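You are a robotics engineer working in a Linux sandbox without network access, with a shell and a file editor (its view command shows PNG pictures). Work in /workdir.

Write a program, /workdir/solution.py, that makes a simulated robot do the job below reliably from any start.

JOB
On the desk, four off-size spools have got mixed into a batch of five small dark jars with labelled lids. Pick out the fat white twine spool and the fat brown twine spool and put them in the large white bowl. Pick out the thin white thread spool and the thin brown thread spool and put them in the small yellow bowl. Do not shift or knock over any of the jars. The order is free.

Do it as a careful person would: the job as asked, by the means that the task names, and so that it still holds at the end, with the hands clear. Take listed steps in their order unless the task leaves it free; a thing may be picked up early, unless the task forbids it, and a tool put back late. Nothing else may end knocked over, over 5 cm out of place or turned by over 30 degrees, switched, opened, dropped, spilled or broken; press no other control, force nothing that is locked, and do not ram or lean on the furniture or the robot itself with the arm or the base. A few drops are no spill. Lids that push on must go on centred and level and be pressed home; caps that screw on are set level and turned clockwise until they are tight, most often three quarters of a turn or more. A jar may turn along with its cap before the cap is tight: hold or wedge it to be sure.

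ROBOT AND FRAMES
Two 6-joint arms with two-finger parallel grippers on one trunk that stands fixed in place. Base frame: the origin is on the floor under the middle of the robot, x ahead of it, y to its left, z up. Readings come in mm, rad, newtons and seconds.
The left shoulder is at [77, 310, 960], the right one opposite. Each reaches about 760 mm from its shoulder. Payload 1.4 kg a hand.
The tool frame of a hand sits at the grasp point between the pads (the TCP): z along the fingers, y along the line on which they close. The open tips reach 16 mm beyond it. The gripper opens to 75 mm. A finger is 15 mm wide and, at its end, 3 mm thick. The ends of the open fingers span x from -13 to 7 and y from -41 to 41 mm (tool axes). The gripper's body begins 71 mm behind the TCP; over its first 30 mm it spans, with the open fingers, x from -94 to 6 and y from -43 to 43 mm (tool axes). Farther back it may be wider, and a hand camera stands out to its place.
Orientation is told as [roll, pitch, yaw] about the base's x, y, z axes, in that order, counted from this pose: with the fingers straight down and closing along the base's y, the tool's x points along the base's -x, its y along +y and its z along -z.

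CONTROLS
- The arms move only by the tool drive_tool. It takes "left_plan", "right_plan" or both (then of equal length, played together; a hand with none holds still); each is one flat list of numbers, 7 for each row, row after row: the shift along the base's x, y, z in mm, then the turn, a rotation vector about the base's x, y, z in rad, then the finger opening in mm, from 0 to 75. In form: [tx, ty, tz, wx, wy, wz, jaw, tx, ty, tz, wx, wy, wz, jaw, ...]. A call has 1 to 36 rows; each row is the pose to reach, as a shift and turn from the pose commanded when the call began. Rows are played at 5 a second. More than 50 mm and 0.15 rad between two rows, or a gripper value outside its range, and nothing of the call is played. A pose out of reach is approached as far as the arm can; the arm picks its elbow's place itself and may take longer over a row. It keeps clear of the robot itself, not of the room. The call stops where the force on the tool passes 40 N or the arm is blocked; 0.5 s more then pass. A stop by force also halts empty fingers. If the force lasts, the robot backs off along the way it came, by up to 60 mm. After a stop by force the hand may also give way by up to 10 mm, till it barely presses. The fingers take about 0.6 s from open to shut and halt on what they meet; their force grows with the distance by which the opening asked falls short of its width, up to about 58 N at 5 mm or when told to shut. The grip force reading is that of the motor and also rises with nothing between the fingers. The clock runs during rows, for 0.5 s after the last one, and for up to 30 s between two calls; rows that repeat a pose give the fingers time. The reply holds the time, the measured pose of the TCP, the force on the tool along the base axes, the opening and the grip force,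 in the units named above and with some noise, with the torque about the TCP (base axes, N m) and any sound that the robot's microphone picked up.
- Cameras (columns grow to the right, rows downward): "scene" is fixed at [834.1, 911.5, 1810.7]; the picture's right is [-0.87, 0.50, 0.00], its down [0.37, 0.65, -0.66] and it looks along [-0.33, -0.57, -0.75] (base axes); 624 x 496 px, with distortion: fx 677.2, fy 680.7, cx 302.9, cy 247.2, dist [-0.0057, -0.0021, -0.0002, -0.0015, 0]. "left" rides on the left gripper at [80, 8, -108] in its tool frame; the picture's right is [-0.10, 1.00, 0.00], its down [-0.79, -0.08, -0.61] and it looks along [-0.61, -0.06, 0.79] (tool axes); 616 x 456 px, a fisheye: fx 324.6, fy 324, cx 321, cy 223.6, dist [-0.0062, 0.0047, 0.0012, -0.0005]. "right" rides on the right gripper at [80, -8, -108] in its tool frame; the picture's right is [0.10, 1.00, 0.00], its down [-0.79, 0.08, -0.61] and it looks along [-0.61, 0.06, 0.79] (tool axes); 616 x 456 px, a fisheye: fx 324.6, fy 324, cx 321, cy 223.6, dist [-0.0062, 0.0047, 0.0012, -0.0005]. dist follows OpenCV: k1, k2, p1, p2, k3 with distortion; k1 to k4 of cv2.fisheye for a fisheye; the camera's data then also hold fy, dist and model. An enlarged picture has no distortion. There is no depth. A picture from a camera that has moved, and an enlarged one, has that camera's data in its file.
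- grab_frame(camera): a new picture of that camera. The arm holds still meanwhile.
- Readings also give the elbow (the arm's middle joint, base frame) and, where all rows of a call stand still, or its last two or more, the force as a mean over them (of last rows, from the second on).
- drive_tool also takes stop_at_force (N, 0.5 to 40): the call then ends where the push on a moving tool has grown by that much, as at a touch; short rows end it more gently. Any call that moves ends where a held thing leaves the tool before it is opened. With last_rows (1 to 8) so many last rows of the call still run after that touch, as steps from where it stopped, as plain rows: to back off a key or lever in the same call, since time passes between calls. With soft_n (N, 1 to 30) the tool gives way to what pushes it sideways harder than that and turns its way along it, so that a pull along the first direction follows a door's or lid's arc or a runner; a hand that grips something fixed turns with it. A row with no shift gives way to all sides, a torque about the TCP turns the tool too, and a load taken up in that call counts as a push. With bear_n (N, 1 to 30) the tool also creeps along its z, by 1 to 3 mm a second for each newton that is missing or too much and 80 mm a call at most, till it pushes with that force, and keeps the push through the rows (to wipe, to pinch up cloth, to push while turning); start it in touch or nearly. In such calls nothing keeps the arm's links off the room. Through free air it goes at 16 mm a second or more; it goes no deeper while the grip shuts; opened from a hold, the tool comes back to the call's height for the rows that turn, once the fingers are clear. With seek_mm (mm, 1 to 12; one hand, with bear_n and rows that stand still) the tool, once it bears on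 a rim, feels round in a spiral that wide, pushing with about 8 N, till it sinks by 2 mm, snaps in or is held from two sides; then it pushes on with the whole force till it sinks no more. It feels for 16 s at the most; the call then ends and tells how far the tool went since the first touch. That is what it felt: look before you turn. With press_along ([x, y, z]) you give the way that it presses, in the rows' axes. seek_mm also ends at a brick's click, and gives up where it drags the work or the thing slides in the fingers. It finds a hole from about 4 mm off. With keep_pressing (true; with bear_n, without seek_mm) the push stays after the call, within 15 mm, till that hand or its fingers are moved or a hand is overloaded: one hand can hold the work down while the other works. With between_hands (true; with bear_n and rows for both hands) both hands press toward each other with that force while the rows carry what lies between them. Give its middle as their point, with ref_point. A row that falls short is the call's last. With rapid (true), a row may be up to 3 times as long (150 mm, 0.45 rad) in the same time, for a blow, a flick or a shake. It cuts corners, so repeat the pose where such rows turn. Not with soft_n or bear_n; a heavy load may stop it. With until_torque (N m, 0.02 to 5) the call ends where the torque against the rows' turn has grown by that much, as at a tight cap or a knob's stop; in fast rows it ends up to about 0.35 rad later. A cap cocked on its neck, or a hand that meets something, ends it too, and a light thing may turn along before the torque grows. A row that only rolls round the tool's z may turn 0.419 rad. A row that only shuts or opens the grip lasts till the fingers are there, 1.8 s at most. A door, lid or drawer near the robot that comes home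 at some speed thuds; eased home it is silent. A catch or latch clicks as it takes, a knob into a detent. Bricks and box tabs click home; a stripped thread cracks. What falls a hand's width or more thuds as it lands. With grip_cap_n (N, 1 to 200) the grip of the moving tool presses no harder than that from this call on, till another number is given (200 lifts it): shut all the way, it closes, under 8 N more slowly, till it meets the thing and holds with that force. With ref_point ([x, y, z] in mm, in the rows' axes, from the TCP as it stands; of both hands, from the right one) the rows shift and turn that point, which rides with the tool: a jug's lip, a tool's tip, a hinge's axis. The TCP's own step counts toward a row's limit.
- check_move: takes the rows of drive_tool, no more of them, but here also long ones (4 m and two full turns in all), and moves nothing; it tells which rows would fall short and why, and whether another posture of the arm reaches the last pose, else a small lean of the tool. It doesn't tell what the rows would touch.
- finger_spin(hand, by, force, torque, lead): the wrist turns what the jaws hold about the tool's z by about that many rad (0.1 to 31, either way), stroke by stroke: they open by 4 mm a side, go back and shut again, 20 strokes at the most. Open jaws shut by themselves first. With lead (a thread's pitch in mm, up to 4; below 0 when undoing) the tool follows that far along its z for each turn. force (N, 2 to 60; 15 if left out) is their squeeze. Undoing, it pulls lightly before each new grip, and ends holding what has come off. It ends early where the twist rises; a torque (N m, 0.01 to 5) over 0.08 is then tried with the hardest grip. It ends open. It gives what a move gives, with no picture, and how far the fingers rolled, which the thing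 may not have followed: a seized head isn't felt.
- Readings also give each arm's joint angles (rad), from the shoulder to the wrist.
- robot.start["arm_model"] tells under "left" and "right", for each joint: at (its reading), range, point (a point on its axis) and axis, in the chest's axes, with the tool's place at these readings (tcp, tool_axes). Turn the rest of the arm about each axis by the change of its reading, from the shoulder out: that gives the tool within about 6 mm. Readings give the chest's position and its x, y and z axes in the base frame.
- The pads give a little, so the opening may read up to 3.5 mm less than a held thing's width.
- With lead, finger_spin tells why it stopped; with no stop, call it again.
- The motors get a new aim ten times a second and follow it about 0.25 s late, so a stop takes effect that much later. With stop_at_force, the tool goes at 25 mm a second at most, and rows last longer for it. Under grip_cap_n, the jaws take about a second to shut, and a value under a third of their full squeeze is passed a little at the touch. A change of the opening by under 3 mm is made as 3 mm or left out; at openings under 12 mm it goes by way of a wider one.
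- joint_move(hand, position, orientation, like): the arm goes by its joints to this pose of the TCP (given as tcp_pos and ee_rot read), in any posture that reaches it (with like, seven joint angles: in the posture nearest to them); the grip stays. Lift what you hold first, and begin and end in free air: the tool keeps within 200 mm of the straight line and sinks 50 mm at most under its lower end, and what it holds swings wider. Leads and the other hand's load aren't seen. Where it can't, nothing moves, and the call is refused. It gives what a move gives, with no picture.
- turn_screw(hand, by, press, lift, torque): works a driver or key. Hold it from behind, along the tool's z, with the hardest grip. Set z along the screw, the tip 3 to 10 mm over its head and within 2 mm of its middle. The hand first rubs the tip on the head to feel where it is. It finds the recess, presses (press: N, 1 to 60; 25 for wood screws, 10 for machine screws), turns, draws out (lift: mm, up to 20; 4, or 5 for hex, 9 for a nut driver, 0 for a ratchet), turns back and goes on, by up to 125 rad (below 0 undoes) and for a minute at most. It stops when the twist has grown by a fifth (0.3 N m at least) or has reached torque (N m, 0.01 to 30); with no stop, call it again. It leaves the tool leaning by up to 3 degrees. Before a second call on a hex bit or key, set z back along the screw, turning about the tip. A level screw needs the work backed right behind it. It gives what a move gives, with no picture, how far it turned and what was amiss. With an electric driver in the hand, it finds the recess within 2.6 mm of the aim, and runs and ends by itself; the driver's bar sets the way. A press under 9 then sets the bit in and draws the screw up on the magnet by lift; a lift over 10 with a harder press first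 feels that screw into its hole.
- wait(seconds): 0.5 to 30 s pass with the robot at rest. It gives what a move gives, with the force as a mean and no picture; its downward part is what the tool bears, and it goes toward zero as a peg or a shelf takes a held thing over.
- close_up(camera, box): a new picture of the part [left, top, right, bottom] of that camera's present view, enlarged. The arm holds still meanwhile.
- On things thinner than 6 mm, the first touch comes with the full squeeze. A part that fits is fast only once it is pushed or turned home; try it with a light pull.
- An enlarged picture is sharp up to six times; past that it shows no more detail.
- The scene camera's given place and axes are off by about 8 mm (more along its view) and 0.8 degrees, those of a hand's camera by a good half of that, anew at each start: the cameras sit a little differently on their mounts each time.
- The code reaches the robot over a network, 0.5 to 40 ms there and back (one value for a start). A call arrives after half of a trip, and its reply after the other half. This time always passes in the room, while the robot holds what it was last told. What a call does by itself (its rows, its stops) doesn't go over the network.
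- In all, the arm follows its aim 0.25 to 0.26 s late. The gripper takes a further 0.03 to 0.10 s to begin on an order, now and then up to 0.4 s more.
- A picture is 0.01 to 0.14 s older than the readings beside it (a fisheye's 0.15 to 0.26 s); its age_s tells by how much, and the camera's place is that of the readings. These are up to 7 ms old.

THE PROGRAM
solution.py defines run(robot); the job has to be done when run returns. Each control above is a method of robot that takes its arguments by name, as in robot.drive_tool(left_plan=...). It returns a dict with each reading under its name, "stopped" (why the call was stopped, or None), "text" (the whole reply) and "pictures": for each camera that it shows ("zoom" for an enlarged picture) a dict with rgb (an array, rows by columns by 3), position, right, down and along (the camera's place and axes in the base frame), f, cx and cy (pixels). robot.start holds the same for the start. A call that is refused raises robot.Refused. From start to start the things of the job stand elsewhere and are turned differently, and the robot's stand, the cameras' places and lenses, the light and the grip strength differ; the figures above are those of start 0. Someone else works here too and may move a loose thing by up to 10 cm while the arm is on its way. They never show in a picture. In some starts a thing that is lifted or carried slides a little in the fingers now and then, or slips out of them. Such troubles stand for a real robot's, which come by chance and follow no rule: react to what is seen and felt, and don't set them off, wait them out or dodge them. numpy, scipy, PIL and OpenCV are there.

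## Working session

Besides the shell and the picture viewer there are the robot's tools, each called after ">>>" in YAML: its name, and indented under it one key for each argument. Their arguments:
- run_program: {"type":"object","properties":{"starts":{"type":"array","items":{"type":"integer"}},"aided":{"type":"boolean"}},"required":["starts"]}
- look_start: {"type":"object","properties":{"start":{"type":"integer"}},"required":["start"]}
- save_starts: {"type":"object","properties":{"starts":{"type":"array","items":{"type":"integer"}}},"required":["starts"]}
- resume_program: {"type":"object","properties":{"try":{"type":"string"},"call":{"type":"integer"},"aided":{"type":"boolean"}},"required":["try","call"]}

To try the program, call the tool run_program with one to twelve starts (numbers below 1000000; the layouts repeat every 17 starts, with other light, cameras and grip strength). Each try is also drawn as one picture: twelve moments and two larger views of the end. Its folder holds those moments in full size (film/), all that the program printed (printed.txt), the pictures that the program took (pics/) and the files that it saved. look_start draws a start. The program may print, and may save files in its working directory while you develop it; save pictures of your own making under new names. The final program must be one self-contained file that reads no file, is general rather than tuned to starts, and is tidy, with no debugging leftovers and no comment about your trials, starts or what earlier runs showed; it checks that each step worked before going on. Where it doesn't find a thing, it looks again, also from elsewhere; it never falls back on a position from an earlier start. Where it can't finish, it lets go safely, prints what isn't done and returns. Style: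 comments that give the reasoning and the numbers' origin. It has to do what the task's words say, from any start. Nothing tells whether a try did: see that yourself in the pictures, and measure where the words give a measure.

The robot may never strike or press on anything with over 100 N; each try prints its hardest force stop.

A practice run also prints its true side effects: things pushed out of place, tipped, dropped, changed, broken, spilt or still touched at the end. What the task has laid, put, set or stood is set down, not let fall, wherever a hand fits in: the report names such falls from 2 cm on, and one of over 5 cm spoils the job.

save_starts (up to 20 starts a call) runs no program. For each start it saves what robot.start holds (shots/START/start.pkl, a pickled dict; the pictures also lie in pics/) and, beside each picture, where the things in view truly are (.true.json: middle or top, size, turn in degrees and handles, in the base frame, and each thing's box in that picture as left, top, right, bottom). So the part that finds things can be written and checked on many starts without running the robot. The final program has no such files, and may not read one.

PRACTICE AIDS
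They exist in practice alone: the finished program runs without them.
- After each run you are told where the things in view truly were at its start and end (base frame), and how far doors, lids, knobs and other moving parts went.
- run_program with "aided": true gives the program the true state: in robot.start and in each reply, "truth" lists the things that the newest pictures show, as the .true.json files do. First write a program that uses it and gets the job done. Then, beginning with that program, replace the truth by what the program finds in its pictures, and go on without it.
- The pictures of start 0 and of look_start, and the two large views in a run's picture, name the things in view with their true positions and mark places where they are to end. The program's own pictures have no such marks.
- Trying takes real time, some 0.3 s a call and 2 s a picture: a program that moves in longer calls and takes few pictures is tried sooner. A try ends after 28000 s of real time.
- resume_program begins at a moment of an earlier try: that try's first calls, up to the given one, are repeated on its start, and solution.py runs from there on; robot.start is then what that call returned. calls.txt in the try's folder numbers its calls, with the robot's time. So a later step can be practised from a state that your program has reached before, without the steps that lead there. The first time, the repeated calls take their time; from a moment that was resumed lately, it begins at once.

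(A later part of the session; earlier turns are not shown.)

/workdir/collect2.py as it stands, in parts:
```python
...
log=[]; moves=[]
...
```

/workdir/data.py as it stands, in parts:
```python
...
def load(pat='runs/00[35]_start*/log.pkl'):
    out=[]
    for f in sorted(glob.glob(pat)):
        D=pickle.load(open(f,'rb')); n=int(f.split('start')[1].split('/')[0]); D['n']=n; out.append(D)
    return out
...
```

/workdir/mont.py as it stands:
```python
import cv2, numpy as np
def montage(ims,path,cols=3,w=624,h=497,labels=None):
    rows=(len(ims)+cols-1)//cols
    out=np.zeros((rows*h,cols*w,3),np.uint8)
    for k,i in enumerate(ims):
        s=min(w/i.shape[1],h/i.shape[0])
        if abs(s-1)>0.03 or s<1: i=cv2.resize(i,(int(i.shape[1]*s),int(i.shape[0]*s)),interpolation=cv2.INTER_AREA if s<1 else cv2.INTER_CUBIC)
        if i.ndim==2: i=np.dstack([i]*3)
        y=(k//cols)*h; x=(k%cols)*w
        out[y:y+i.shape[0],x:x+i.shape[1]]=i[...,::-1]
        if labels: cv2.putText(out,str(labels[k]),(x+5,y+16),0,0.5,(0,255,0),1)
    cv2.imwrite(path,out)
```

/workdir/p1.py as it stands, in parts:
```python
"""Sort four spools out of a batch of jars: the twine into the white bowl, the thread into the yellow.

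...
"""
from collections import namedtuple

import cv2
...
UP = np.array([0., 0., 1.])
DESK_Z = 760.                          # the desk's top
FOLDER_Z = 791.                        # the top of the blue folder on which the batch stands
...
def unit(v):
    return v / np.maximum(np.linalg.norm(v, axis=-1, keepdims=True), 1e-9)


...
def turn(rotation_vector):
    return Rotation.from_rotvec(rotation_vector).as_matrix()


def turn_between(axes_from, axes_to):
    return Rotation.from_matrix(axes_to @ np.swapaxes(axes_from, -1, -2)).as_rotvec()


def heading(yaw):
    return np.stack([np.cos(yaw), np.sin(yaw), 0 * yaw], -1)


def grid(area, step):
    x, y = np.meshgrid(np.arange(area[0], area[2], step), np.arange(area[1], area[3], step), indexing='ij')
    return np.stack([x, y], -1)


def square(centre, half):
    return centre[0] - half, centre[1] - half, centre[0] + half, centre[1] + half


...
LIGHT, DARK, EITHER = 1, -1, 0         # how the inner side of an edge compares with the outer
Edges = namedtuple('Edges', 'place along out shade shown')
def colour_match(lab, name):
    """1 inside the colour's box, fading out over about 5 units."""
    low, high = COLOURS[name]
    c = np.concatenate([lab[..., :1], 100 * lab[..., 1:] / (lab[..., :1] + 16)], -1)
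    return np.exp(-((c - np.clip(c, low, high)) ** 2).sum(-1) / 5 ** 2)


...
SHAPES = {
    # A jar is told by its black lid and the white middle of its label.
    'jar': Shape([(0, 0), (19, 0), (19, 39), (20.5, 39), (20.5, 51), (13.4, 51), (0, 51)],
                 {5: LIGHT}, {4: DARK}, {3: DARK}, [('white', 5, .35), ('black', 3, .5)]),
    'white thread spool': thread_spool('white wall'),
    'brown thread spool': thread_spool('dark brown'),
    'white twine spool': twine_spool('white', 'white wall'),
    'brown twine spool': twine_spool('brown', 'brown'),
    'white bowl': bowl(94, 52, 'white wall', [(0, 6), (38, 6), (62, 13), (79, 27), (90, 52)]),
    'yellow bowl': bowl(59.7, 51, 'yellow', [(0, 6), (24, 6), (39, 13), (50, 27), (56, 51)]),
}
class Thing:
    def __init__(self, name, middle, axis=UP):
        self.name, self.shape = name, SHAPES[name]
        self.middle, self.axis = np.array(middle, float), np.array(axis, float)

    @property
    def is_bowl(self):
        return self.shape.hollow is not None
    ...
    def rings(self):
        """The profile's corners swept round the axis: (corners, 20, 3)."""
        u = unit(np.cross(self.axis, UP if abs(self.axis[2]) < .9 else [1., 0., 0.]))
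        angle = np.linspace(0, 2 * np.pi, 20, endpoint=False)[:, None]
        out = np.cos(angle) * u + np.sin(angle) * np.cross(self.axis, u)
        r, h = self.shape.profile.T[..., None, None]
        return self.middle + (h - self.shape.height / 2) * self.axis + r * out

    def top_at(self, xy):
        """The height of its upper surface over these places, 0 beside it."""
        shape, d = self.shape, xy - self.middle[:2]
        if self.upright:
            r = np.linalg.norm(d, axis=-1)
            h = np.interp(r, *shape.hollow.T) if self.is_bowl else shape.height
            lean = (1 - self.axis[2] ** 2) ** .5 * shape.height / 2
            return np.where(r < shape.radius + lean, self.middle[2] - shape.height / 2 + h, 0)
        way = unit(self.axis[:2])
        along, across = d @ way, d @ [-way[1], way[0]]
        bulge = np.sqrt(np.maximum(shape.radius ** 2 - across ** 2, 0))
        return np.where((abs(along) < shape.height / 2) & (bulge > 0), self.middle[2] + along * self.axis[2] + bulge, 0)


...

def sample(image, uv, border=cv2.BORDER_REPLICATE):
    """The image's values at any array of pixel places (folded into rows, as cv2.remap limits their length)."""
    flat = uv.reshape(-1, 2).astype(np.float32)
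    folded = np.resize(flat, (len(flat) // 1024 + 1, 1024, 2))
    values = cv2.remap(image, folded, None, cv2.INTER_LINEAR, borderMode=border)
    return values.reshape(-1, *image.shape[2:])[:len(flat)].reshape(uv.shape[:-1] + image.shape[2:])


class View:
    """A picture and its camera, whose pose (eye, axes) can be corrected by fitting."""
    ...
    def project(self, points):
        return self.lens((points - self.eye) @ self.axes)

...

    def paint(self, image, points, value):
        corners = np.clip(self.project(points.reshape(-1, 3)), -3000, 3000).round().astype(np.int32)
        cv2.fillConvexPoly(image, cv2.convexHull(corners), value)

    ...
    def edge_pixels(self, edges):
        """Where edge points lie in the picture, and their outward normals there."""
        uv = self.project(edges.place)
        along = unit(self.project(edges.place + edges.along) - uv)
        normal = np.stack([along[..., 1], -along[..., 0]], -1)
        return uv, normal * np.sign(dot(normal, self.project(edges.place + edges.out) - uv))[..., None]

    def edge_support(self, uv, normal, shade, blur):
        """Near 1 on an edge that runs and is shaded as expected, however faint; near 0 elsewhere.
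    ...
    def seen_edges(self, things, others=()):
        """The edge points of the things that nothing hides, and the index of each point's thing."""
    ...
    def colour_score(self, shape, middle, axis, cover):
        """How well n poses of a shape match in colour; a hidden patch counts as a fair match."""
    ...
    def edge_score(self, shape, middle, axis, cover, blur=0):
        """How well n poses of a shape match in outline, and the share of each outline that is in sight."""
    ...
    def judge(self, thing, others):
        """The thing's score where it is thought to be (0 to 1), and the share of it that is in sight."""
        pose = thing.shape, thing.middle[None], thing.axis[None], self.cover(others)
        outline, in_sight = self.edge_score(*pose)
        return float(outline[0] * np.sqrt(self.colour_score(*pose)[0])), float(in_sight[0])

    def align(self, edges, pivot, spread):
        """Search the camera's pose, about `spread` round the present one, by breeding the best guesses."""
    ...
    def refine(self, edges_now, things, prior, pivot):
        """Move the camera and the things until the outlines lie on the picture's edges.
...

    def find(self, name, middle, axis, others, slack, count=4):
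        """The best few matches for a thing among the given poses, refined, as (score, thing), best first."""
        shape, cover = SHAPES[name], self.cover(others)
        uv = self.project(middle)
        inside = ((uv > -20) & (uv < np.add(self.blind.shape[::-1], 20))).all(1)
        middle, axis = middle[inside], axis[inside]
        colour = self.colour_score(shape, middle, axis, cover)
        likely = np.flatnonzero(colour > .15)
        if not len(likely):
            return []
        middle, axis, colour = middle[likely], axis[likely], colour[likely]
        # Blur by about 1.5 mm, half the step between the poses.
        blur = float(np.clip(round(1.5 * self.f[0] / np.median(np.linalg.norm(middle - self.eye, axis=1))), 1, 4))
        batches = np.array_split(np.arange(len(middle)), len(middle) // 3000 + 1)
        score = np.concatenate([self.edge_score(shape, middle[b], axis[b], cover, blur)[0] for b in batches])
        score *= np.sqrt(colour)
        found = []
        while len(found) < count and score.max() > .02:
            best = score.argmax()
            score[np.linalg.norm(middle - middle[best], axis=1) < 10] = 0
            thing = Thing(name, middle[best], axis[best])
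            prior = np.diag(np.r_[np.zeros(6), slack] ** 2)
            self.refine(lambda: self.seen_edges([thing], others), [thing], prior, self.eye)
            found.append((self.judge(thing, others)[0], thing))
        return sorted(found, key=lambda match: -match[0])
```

View /workdir/start0/pics/000_scene.png

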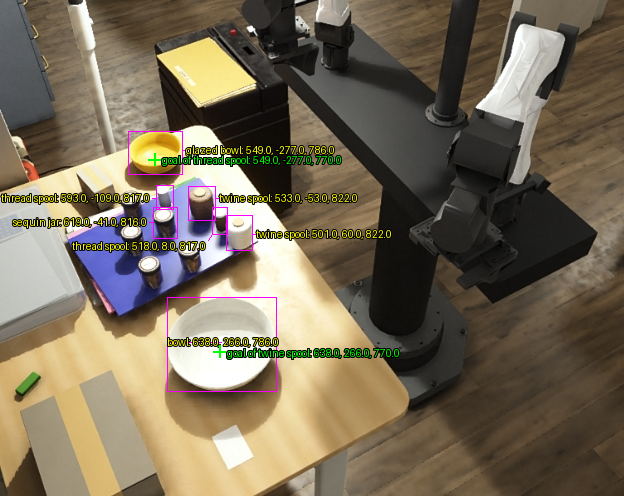

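```bash
cd /workdir && cat > t6.py <<'E'
import pickle,numpy as np
from mont import montage
D=pickle.load(open('runs/005_start3/log.pkl','rb'))
L=D['log']
print([(l['tag'],l['cam']) for l in L])
montage([l['pic']['rgb'] for l in L if l['tag'] in('full','mat','survey','low')][:9],'tmp/m.png',3,520,400,[l['tag']+' '+l['cam'] for l in L if l['tag'] in('full','mat','survey','low')])
print(D['start'].keys()); print(D['start']['arm_model']['left'])
print(L[2]['pic'].keys()); print(L[2]['truth'])
E
python t6.py
```

```text
[('full', 'scene'), ('mat', 'scene'), ('survey', 'left'), ('high', 'left'), ('low', 'left'), ('high', 'left'), ('low', 'left'), ('bowl', 'left'), ('bowl', 'scene'), ('survey', 'right'), ('high', 'right'), ('low', 'right'), ('high', 'right'), ('low', 'right'), ('bowl', 'right'), ('bowl', 'scene')]
dict_keys(['stopped', 'text', 't', 'left_tcp_pos', 'left_ee_rot', 'left_force', 'left_moment', 'left_gripper_width', 'left_grip_force', 'left_joint angles', 'left_elbow', 'right_tcp_pos', 'right_ee_rot', 'right_force', 'right_moment', 'right_gripper_width', 'right_grip_force', 'right_joint angles', 'right_elbow', 'chest position', 'chest axes', 'truth', 'arm_model'])
{'at': [0.75294, 0.26581, 0.0, 1.42873, 1.44129, 1.57481, 0.75119], 'range': [[-2.58309, 3.01942], [-1.53589, 2.05949], [0.0, 0.0], [0.03491, 3.05433], [-1.53589, 1.53589], [0.03491, 3.10669], [-2.05949, 2.05949]], 'point': [[60.0, 300.0, -40.9], [74.6, 286.3, 0.0], [74.6, 286.3, 0.0], [125.2, 238.9, 254.7], [308.0, 67.6, 284.0], [337.2, 40.3, 210.3], [308.6, 67.3, 174.7]], 'axis': [[0.0, 0.0, -1.0], [0.6837, 0.7297, 0.0], [0.0, 0.0, 0.0], [0.6837, 0.7297, 0.0], [0.6837, 0.7297, 0.0], [0.7297, -0.6837, 0.0057], [-0.007, 0.001, 1.0]], 'slides': [False, False, False, False, False, False, False], 'tcp': [265.5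, 67.2, 43.4], 'tool_axes': [[-1.0, 0.0017, -0.007], [0.0017, 1.0, -0.001], [0.007, -0.001, -1.0]]}
dict_keys(['position', 'right', 'down', 'along', 'f', 'cx', 'cy', 'fy', 'dist', 'model', 'age_s', 'rgb'])
[{'name': 'twine spool', 'centre': [501.0, 10.0, 822.0], 'size': [48.0, 48.0, 62.0], 'yaw': 0.0, 'tilt': 0, 'foot_top_z': [791.0, 853.0]}, {'name': 'bowl', 'centre': [542.0, 254.0, 786.0], 'size': [190.0, 185.0, 52.0], 'yaw': -119.0, 'tilt': 0, 'foot_top_z': [760.0, 812.0]}, {'name': 'twine spool', 'centre': [502.0, -56.0, 822.0], 'size': [48.0, 48.0, 62.0], 'yaw': 14.0, 'tilt': 0, 'foot_top_z': [791.0, 853.0]}, {'name': 'thread spool', 'centre': [511.0, -125.0, 817.0], 'size': [27.0, 27.0, 52.0], 'yaw': 16.0, 'tilt': 0, 'foot_top_z': [791.0, 843.0]}, {'name': 'glazed bowl', 'centre': [530.0, -328.0, 786.0], 'size': [120.0, 117.0, 51.0], 'yaw': 108.0, 'tilt': 0, 'foot_top_z': [760.0, 811.0]}, {'name': 'thread spool', 'centre': [585.0, -156.0, 817.0], 'size': [27.0, 27.0, 52.0], 'yaw': 131.0, 'tilt': 0, 'foot_top_z': [791.0, 843.0]}, {'name': 'sequin jar', 'centre': [749.0, -53.0, 816.0], 'size': [41.0, 39.0, 51.0], 'yaw': 5.0, 'tilt': 0, 'foot_top_z': [791.0, 842.0]}, {'name': 'sequin jar', 'centre': [610.0, 15.0, 816.0], 'size': [41.0, 39.0, 51.0], 'yaw': 0.0, 'tilt': 0, 'foot_top_z': [791.0, 842.0]}, {'name': 'pocket folder', 'centre': [635.0, -75.0, 788.0], 'size': [235.0, 310.0, 6.0], 'yaw': -83.0, 'tilt': 0, 'foot_top_z': [785.0, 791.0]}, {'name': 'glitter jar', 'centre': [690.0, 15.0, 816.0], 'size': [41.0, 39.0, 51.0], 'yaw': 0.0, 'tilt': 0, 'foot_top_z': [791.0, 842.0]}, {'name': 'pocket folder', 'centre': [640.0, -85.0, 782.0], 'size': [235.0, 310.0, 5.0], 'yaw': -87.0, 'tilt': 0, 'foot_top_z': [780.0, 785.0]}, {'name': 'pocket folder', 'centre': [630.0, -100.0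, 776.0], 'size': [235.0, 310.0, 7.0], 'yaw': -91.0, 'tilt': 0, 'foot_top_z': [773.0, 780.0]}, {'name': 'bead jar', 'centre': [690.0, -80.0, 816.0], 'size': [41.0, 39.0, 51.0], 'yaw': 0.0, 'tilt': 0, 'foot_top_z': [791.0, 842.0]}, {'name': 'pocket folder', 'centre': [640.0, -105.0, 770.0], 'size': [235.0, 310.0, 5.0], 'yaw': -85.0, 'tilt': 0, 'foot_top_z': [768.0, 773.0]}, {'name': 'pocket folder', 'centre': [645.0, -115.0, 764.0], 'size': [235.0, 310.0, 8.0], 'yaw': -93.0, 'tilt': 0, 'foot_top_z': [760.0, 768.0]}, {'name': 'sequin jar', 'centre': [660.0, -170.0, 816.0], 'size': [41.0, 39.0, 51.0], 'yaw': 0.0, 'tilt': 0, 'foot_top_z': [791.0, 842.0]}]
```

View /workdir/tmp/m.png

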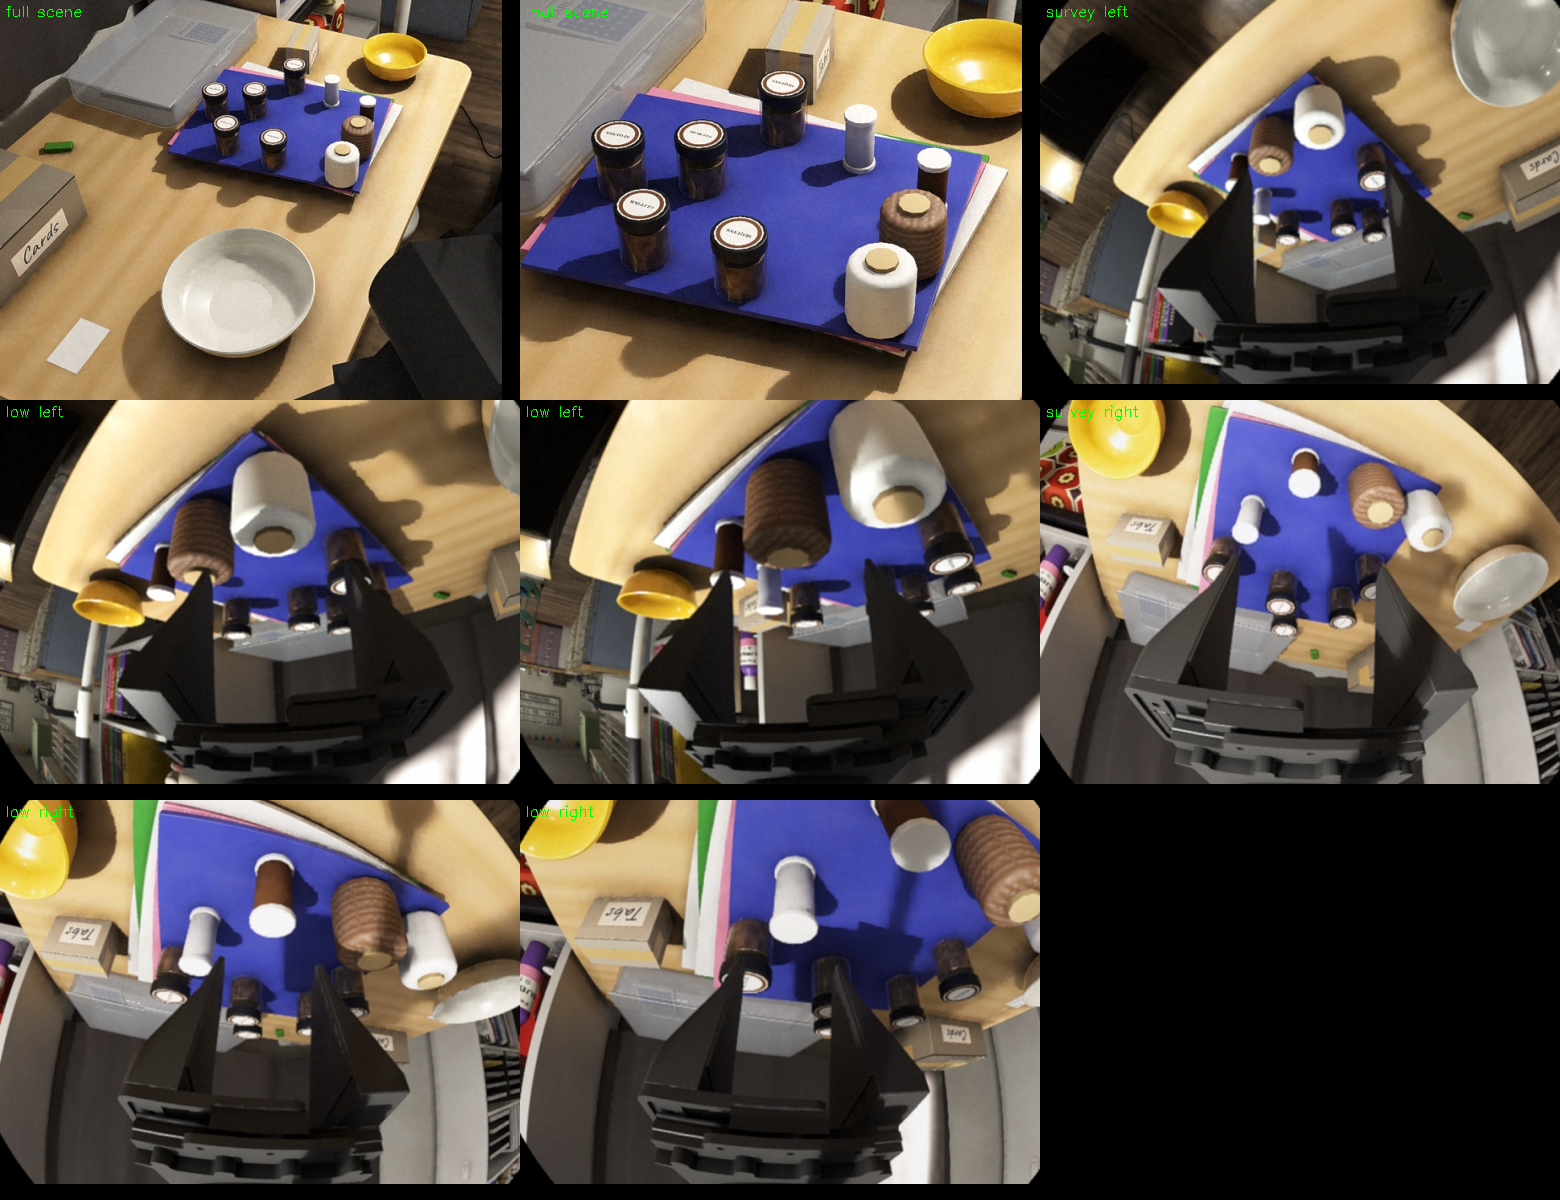

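```bash
cd /workdir && cat > t7.py <<'E'
from p1 import *
import pickle,glob
from mont import montage
DOWN=np.diag([-1.,1.,-1.])
def finger_edges(opening):
    parts=[]
    for sign in(-1,1):
        for corners,out in (([(6,0,16),(-6,0,16),(-23,0,-4),(-41,0,-24)],(-1,0,1)),([(6,3,16),(6,7,-12),(6,12,-26)],(0,1,0))):
            c=(np.array(corners,float)+[0,opening/2,0])*[1,sign,1]
            for a,b in zip(c,c[1:]):
                p=np.linspace(a,b,12)[1:-1]
                parts.append((p,unit(b-a)+0*p,np.multiply(out,[1,sign,1])+0*p,np.full(len(p),DARK),np.ones(len(p),bool)))
    return Edges(*(np.concatenate(f) for f in zip(*parts)))
ims=[];ALL=[]
for f in sorted(glob.glob('runs/005_*/log.pkl')):
    D=pickle.load(open(f,'rb'))
    for s in('left','right'):
        out=[]
        for l in D['log']:
            if l['cam']!=s: continue
            r=l['read']; P=np.array(r[s+'_tcp_pos']); R=Rotation.from_euler('xyz',r[s+'_ee_rot']).as_matrix()@DOWN
            v=View(l['pic']); v.eye=R.T@(v.eye-P); v.axes=R.T@v.axes; e0=v.eye.copy()
            E=finger_edges(r[s+'_gripper_width'])
            sp=np.r_[4,4,4,.004,.004,.004]
            v.align(E,v.eye,sp)
            v.refine(lambda:(E,None),[],np.diag(sp**2),v.eye)
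            uv,n=v.edge_pixels(E)
            sc=v.edge_support(uv,n,E.shade,0).mean()
            tcp=v.axes.T@(-v.eye)
            out.append(np.r_[v.eye-e0,sc])
            if l['tag'] in('bowl',) and len(ims)<6:
                im=cv2.resize(l['pic']['rgb'],None,fx=3,fy=3,interpolation=cv2.INTER_CUBIC); im=(255*(im/255.)**.6).astype(np.uint8)
                for u in uv: cv2.circle(im,tuple(int(x) for x in (u+.5)*3),1,(255,0,0),-1)
                ims.append(im[3*160:3*300,3*180:3*460])
        out=np.array(out); ALL.append(np.median(out,0))
        print(f[9:-8],s,'med',np.median(out,0).round(1),'dev',(out[:,:3]-np.median(out[:,:3],0)).round(1).tolist(),out[:,3].round(2))
print(np.mean(ALL,0),np.std(ALL,0))
montage(ims,'tmp/m.png',2,840,420)
E
python t7.py
```

```text
start0 left med [ 2.4 -1.4 -1.5  0.6] dev [[0.1, 0.1, 0.7], [-0.2, -0.2, -0.0], [-0.5, -0.1, 0.9], [0.5, 0.1, 0.0], [0.1, -0.2, -0.2], [-0.1, 0.3, -0.1]] [0.58 0.49 0.4  0.56 0.55 0.59]
start0 right med [-3.6  2.   1.3  0.5] dev [[-0.1, -0.3, 0.9], [0.3, 0.0, -0.1], [-0.0, -0.0, 0.1], [0.0, 0.0, -0.1], [-1.3, -0.1, 2.6], [0.3, 0.1, -0.1]] [0.46 0.47 0.47 0.56 0.4  0.55]
start11 left med [-1.3  0.8 -4.9  0.5] dev [[-0.4, -0.2, -0.2], [-0.6, -0.1, 0.0], [0.0, 0.1, 0.2], [0.2, 0.2, -0.2], [-0.0, 0.2, 0.0], [0.2, -0.5, -0.0]] [0.48 0.37 0.39 0.55 0.49 0.55]
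start11 right med [-4.2  2.2  0.1  0.5] dev [[-0.1, 0.0, -0.3], [0.1, -0.1, 0.3], [-0.5, 0.0, 0.9], [0.2, 0.3, -0.4], [-0.8, -0.0, 0.5], [0.5, -0.0, -0.4]] [0.51 0.52 0.35 0.62 0.45 0.57]
start13 left med [ 7.3  3.2 -9.2  0.5] dev [[0.2, 0.2, -0.3], [-0.1, -0.2, -0.0], [-0.3, -0.3, 0.6], [-0.1, 0.2, -0.2], [0.1, -0.3, 0.6], [0.2, 0.6, 0.0]] [0.57 0.5  0.4  0.6  0.49 0.64]
start13 right med [ 3.3 -1.5 -5.6  0.6] dev [[0.1, -0.0, -0.1], [0.2, 0.4, -0.2], [-0.7, 0.1, 1.3], [-0.1, -0.2, 0.3], [-0.1, -0.1, 0.0], [0.3, 0.0, -0.0]] [0.46 0.53 0.35 0.7  0.71 0.58]
start14 left med [-0.7 -0.5 -4.6  0.5] dev [[-0.7, -0.1, 1.2], [0.1, 0.4, -0.0], [-0.6, -0.4, 0.8], [1.4, 0.1, -2.9], [-0.1, -0.1, 0.0], [0.5, 0.5, -0.3]] [0.5  0.57 0.43 0.45 0.51 0.69]
start14 right med [ 0.1 -1.7 -2.4  0.5] dev [[0.2, -0.3, -0.4], [0.1, 0.0, 0.0], [-0.1, -0.0, 0.2], [0.4, 0.2, -0.6], [-0.3, -0.0, -0.0], [-0.2, 0.1, 0.6]] [0.54 0.56 0.42 0.64 0.52 0.41]
start16 left med [3.8 2.  1.7 0.5] dev [[-0.1, 0.1, -0.1], [0.1, 0.2, -0.2], [-0.2, -0.2, 0.9], [0.1, 0.2, -0.1], [0.4, -0.1, 0.4], [-0.1, -0.2, 0.1]] [0.56 0.51 0.45 0.58 0.47 0.64]
start16 right med [-9.4 -2.5  5.2  0.5] dev [[-0.0, -0.0, 0.5], [-0.5, 0.2, -0.1], [10.4, 2.4, -17.7], [0.0, 0.0, 0.1], [-1.0, -0.0, 1.6], [0.5, -0.8, -1.7]] [0.5  0.55 0.37 0.68 0.43 0.5 ]
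start3 left med [ 4.7 -2.7  0.7  0.5] dev [[-0.0, -0.3, 0.4], [-0.1, 0.1, 0.6], [0.1, 0.1, 0.6], [-0.2, -0.1, -0.6], [0.0, -0.1, -0.5], [0.4, 0.5, -0.4]] [0.5  0.45 0.38 0.49 0.53 0.67]
start3 right med [-1.7  0.8  3.4  0.5] dev [[0.2, 0.1, -0.3], [0.1, -0.0, 0.1], [-0.5, -0.4, 0.8], [0.7, 0.2, -0.4], [-1.1, -0.0, 2.1], [-0.1, 0.0, -0.1]] [0.52 0.51 0.4  0.59 0.37 0.38]
start4 left med [-5.  -0.1  3.2  0.5] dev [[-0.4, 0.1, 0.5], [0.3, -0.1, 0.0], [-0.3, 0.2, 0.4], [0.5, -0.1, -0.0], [-0.3, -0.3, -0.2], [0.4, 0.3, -0.5]] [0.48 0.54 0.43 0.52 0.57 0.66]
start4 right med [  0.3  -1.7 -11.8   0.5] dev [[0.1, -0.3, 1.0], [-0.1, -0.2, -0.3], [-0.1, -0.2, 1.2], [0.7, 0.2, -1.3], [-0.2, 0.6, 0.3], [1.0, 0.3, -1.1]] [0.47 0.44 0.46 0.62 0.47 0.51]
start9 left med [-0.3  6.7  2.1  0.5] dev [[-0.2, -0.1, 0.0], [0.1, 0.1, 0.1], [0.0, -0.1, -0.3], [-0.0, -0.3, -0.1], [0.2, 0.2, -0.0], [-0.4, 0.3, 0.4]] [0.52 0.51 0.52 0.53 0.53 0.51]
start9 right med [ 14.   -2.4 -12.    0.4] dev [[0.4, -0.2, -0.2], [0.2, -0.1, 0.2], [-0.5, 0.3, 1.6], [0.2, 0.2, -1.3], [-1.3, 0.1, 1.8], [-0.2, -0.4, -1.3]] [0.46 0.42 0.43 0.57 0.42 0.48]
[ 0.59912894  0.2012819  -2.13767425  0.50613202] [5.29099148 2.48129876 5.23385595 0.03397668]
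```

View /workdir/tmp/m.png

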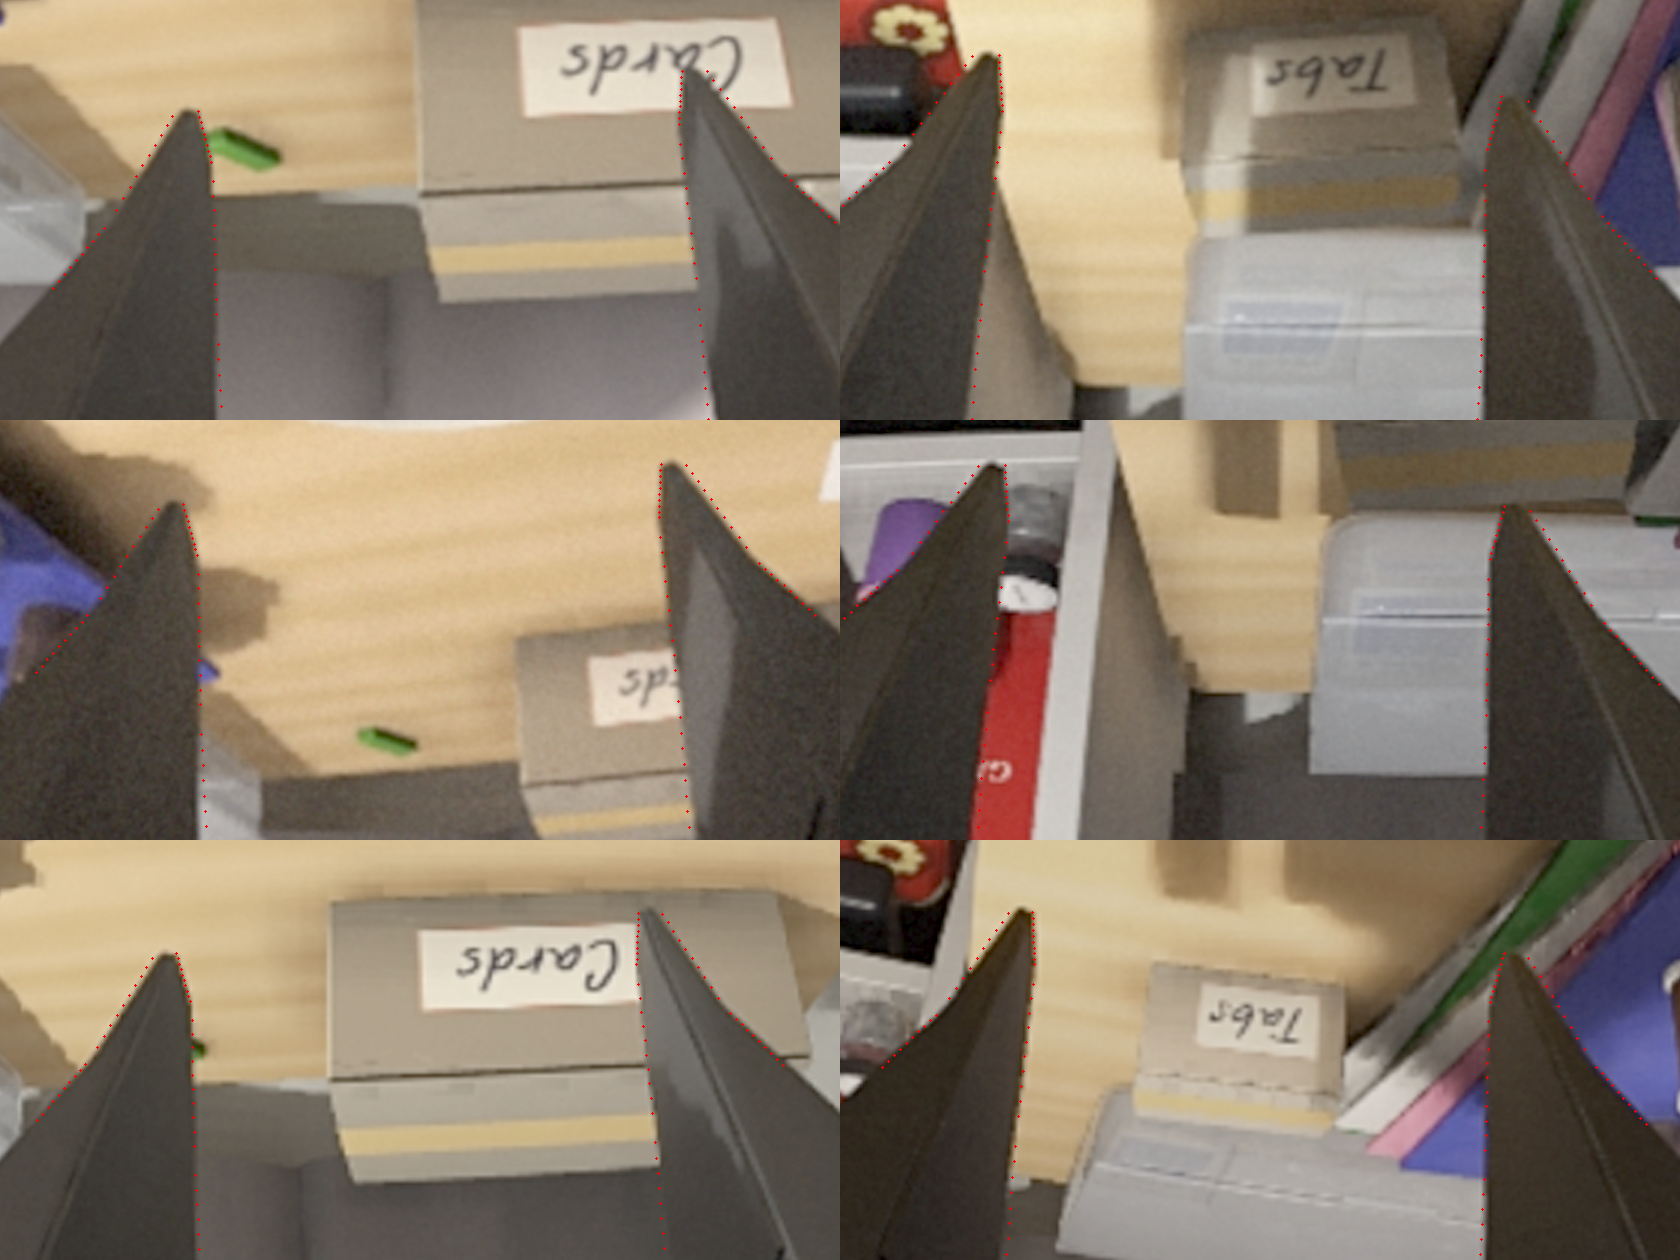

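```bash
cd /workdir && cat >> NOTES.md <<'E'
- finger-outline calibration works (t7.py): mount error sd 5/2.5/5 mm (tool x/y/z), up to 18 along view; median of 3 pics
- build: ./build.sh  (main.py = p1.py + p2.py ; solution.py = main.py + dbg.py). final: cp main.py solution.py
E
python - <<'E'
s=open('p1.py').read()
s=s.replace('''from collections import namedtuple
''','''import copy
from collections import namedtuple
''')
s=s.replace('''    def __init__(self, name, middle, axis=UP):
        self.name, self.shape = name, SHAPES[name]
        self.middle, self.axis = np.array(middle, float), np.array(axis, float)
''','''    def __init__(self, name, middle, axis=UP):
        self.name, self.shape = name, SHAPES[name]
        self.middle, self.axis = np.array(middle, float), np.array(axis, float)
        self.slack = np.zeros(6)        # how far it may be shifted and turned from this pose (one sigma)
        self.score = 0.                 # how well it matched the last picture
''')
s=s.replace('''    def top_at(self, xy):''','''    def span(self, way):
        """Its width along these directions."""
        cosine = np.minimum(abs(way @ self.axis), 1)
        return self.shape.height * cosine + 2 * self.shape.radius * np.sqrt(1 - cosine ** 2)

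    def top_at(self, xy):''')
s=s.replace('''    def find(self, name, middle, axis, others, slack, count=4):
        """The best few matches for a thing among the given poses, refined, as (score, thing), best first."""
        shape, cover = SHAPES[name], self.cover(others)
        uv = self.project(middle)
        inside = ((uv > -20) & (uv < np.add(self.blind.shape[::-1], 20))).all(1)
        middle, axis = middle[inside], axis[inside]
        colour = self.colour_score(shape, middle, axis, cover)
        likely = np.flatnonzero(colour > .15)
        if not len(likely):
            return []
        middle, axis, colour = middle[likely], axis[likely], colour[likely]
        # Blur by about 1.5 mm, half the step between the poses.
        blur = float(np.clip(round(1.5 * self.f[0] / np.median(np.linalg.norm(middle - self.eye, axis=1))), 1, 4))
        batches = np.array_split(np.arange(len(middle)), len(middle) // 3000 + 1)
        score = np.concatenate([self.edge_score(shape, middle[b], axis[b], cover, blur)[0] for b in batches])
        score *= np.sqrt(colour)
        found = []
        while len(found) < count and score.max() > .02:
            best = score.argmax()
            score[np.linalg.norm(middle - middle[best], axis=1) < 10] = 0
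            thing = Thing(name, middle[best], axis[best])
            prior = np.diag(np.r_[np.zeros(6), slack] ** 2)
            self.refine(lambda: self.seen_edges([thing], others), [thing], prior, self.eye)
            found.append((self.judge(thing, others)[0], thing))
        return sorted(found, key=lambda match: -match[0])
''','''    def find(self, name, middle, axis, others, slack_of):
        """The best match for a thing among the given poses, or None. The four likeliest are refined first."""
        shape, cover = SHAPES[name], self.cover(others)
        # Under 0.85 px a mm a spool can't be told from a jar's label; only a bowl may be partly out of view.
        scale = self.f[0] / np.linalg.norm(middle - self.eye, axis=1)
        uv, rim = self.project(middle), 20 if shape.hollow is None else 150
        inside = ((uv > -rim) & (uv < np.add(self.blind.shape[::-1], rim))).all(1)
        tried = np.flatnonzero(inside & ((scale > .85) | (shape.hollow is not None)))
        score = np.zeros(len(middle) + 1)
        for batch in np.split(tried, range(3000, len(tried), 3000)):
            colour = self.colour_score(shape, middle[batch], axis[batch], cover)
            batch, colour = batch[colour > .15], colour[colour > .15]
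            if len(batch):
                blur = np.clip(round(1.5 * np.median(scale[tried])), 1, 4)      # half the step between poses
                score[batch] = self.edge_score(shape, middle[batch], axis[batch], cover, blur)[0] * np.sqrt(colour)
        found = []
        while len(found) < 4 and score.max() > .03:
            thing = Thing(name, middle[score.argmax()], axis[score.argmax()])
            score[:-1][np.linalg.norm(middle - thing.middle, axis=1) < 10] = 0
            thing.slack = slack_of(thing)
            prior = np.diag(np.r_[np.zeros(6), thing.slack] ** 2)
            self.refine(lambda: self.seen_edges([thing], others), [thing], prior, self.eye)
            thing.score = self.judge(thing, others)[0]
            found.append(thing)
        return max(found, key=lambda match: match.score, default=None)
''')
s=s.replace('''    def paint(self, image, points, value):''','''    def ground(self, height):
        """Where each pixel's ray meets a level plane (for a picture without distortion)."""
        rays = (grid((0, 0, *self.blind.shape), 1)[..., ::-1] - self.centre) / self.f
        rays = np.dstack([rays, np.ones(self.blind.shape)]) @ self.axes.T
        return self.eye[:2] + rays[..., :2] * (height - self.eye[2]) / np.minimum(rays[..., 2:], -1e-3)

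    def paint(self, image, points, value):''')
s=s.replace('''    flat = uv.reshape(-1, 2).astype(np.float32)
    folded = np.resize(flat, (len(flat) // 1024 + 1, 1024, 2))
    values = cv2.remap(image, folded, None, cv2.INTER_LINEAR, borderMode=border)''','''    flat = uv.reshape(-1, 2).astype(np.float32)
    folded = np.resize(flat, (len(flat) // 1024 + 1, 1024, 2))
    values = cv2.remap(image, folded, None, blend, borderMode=border)''')
s=s.replace("def sample(image, uv, border=cv2.BORDER_REPLICATE):","def sample(image, uv, border=cv2.BORDER_REPLICATE, blend=cv2.INTER_LINEAR):")
open('p1.py','w').write(s)
E
cat > p2.py <<'E'


# ---------------------------------------------------------------------------------------------
# The map of the desk

# Which hand takes which spool where: each bowl stands on the side of one arm, out of the other's reach.
BOWL_FOR = {'white twine spool': 'white bowl', 'brown twine spool': 'white bowl',
            'white thread spool': 'yellow bowl', 'brown thread spool': 'yellow bowl'}
BOWLS = ['white bowl', 'yellow bowl']
EXPECTED = BOWLS + ['jar'] * 5 + list(BOWL_FOR)

# A thing in plain sight scores 0.45 to 0.65, a chance likeness under 0.4 and an empty place under 0.2.
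SURE, FAIR = .38, .24


class Setback(Exception):
    """A step has not worked; the job goes on from a new look at the desk."""


class Desk:
    """Where the things stand. Every picture is fitted to this map, and corrects it."""

    def __init__(self):
        self.things = []
        self.folder = None          # its middle, its axes in plan (rows) and its half sizes
        self.upset = set()          # spools that may be lying on their sides
        self.held = None            # the name of the spool that is in a hand

    def get(self, name):
        return next((thing for thing in self.things if thing.name == name), None)

    def others(self, thing):
        return [other for other in self.things if other is not thing]

    def missing(self):
        known = [thing.name for thing in self.things] + [self.held]
        return sorted({name for name in EXPECTED if known.count(name) < EXPECTED.count(name)})

    def forget(self, name):
        """Take a spool off the map, to be sought anew in any pose."""
        self.things = self.others(self.get(name))
        self.upset.add(name)

    def bowl_round(self, thing):
        """The bowl that the thing is in, or None."""
        for bowl in self.things:
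            if bowl.is_bowl and bowl is not thing:
                if np.linalg.norm((thing.middle - bowl.middle)[:2]) < bowl.shape.radius - 8:
                    return bowl
        return None

    def is_done(self, name):
        spool = self.get(name)
        bowl = spool and self.bowl_round(spool)
        return bowl is not None and bowl.name == BOWL_FOR[name]

    def find_folder(self, view):
        """The smallest rectangle round the largest blue patch on the desk."""
        xy = view.ground(FOLDER_Z)
        blue = (colour_match(view.lab, 'blue') > .5) & (xy > AREA[:2]).all(-1) & (xy < AREA[2:]).all(-1)
        blue = cv2.morphologyEx(blue.astype(np.uint8), cv2.MORPH_OPEN, np.ones((3, 3)))
        count, labels, stats, _ = cv2.connectedComponentsWithStats(cv2.dilate(blue, np.ones((9, 9))))
        if count > 1:
            patch = (labels == 1 + stats[1:, cv2.CC_STAT_AREA].argmax()) & (blue > 0)
            middle, size, angle = cv2.minAreaRect(xy[patch].astype(np.float32))
            self.folder = np.array(middle), turn(np.radians(angle) * UP).T[:2, :2], np.array(size) / 2

    def within_folder(self, xy):
        """How far inside the folder's edge these places lie; negative outside."""
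        middle, axes, half = self.folder
        return (half - abs((xy - middle) @ axes.T)).min(-1)

    def heights(self, xy, things):
        """The height of the desk, the pile of folders (the lower ones stand out by up to 40 mm) and these things."""
        height = np.interp(self.within_folder(xy), [-45, -40, -5, 0], [DESK_Z, 772, 785, FOLDER_Z])
        for thing in things:
            top = thing.top_at(xy)
            height = np.where(top > 0, top if thing.is_bowl else np.maximum(height, top), height)
        return height

    def slack_of(self, thing):
        """What stands on the desk or the folder can only be shifted; anything else may also lean and roll."""
        foot = thing.middle[2] - thing.shape.height / 2
        level = thing.upright and min(abs(foot - DESK_Z), abs(foot - FOLDER_Z)) < .5
        return np.array([4, 4, 0, 0, 0, 0] if level else [3, 3, 4, .1, .1, .1], float)

    def search(self, view, name, area, others):
        """The best match for a thing among the poses in which it could rest within the area."""
        shape = SHAPES[name]
        area = *np.maximum(area[:2], AREA[:2]), *np.minimum(area[2:], AREA[2:])
        xy = grid(area, 3).reshape(-1, 2)
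        inside = self.within_folder(xy)
        if name in BOWLS:
            feet = np.insert(xy[inside < -20], 2, DESK_Z, 1)
        else:
            bowls = [thing for thing in others if thing.is_bowl]
            feet = np.vstack([np.insert(xy[inside > -30], 2, FOLDER_Z, 1),
                              np.c_[xy, self.heights(xy, bowls)][inside < 0]])
            for other in others:
                if not other.is_bowl:
                    apart = np.linalg.norm(feet[:, :2] - other.middle[:2], axis=1)
                    feet = feet[apart > shape.radius + other.shape.radius - 5]
        poses = [(shape.height / 2, UP)]
        if name in self.upset:
            poses += [(shape.radius, way) for way in heading(np.radians(np.arange(0, 360, 15)))]
        middle = np.vstack([feet + rise * UP for rise, _ in poses])
        return view.find(name, middle, np.repeat([axis for _, axis in poses], len(feet), 0), others, self.slack_of)

    def register(self, view, pivot, spread):
        """Fit the camera to the map, and the map to the picture. If they don't agree, both stay as they are."""
        if not self.things:
            return False
        things, before = copy.deepcopy(self.things), (view.eye, view.axes)
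        view.align(view.seen_edges(things)[0], pivot, spread)
        prior = np.diag(np.concatenate([spread, *(thing.slack for thing in things)]) ** 2)
        doubt = np.sqrt(np.diag(view.refine(lambda: view.seen_edges(things), things, prior, pivot)))
        score, in_sight = np.array([view.judge(thing, set(things) - {thing}) for thing in things]).T
        if score @ in_sight < FAIR * max(in_sight.sum(), .4):
            view.eye, view.axes = before
            return False
        for thing, fitted, slack in zip(self.things, things, doubt[6:].reshape(-1, 6)):
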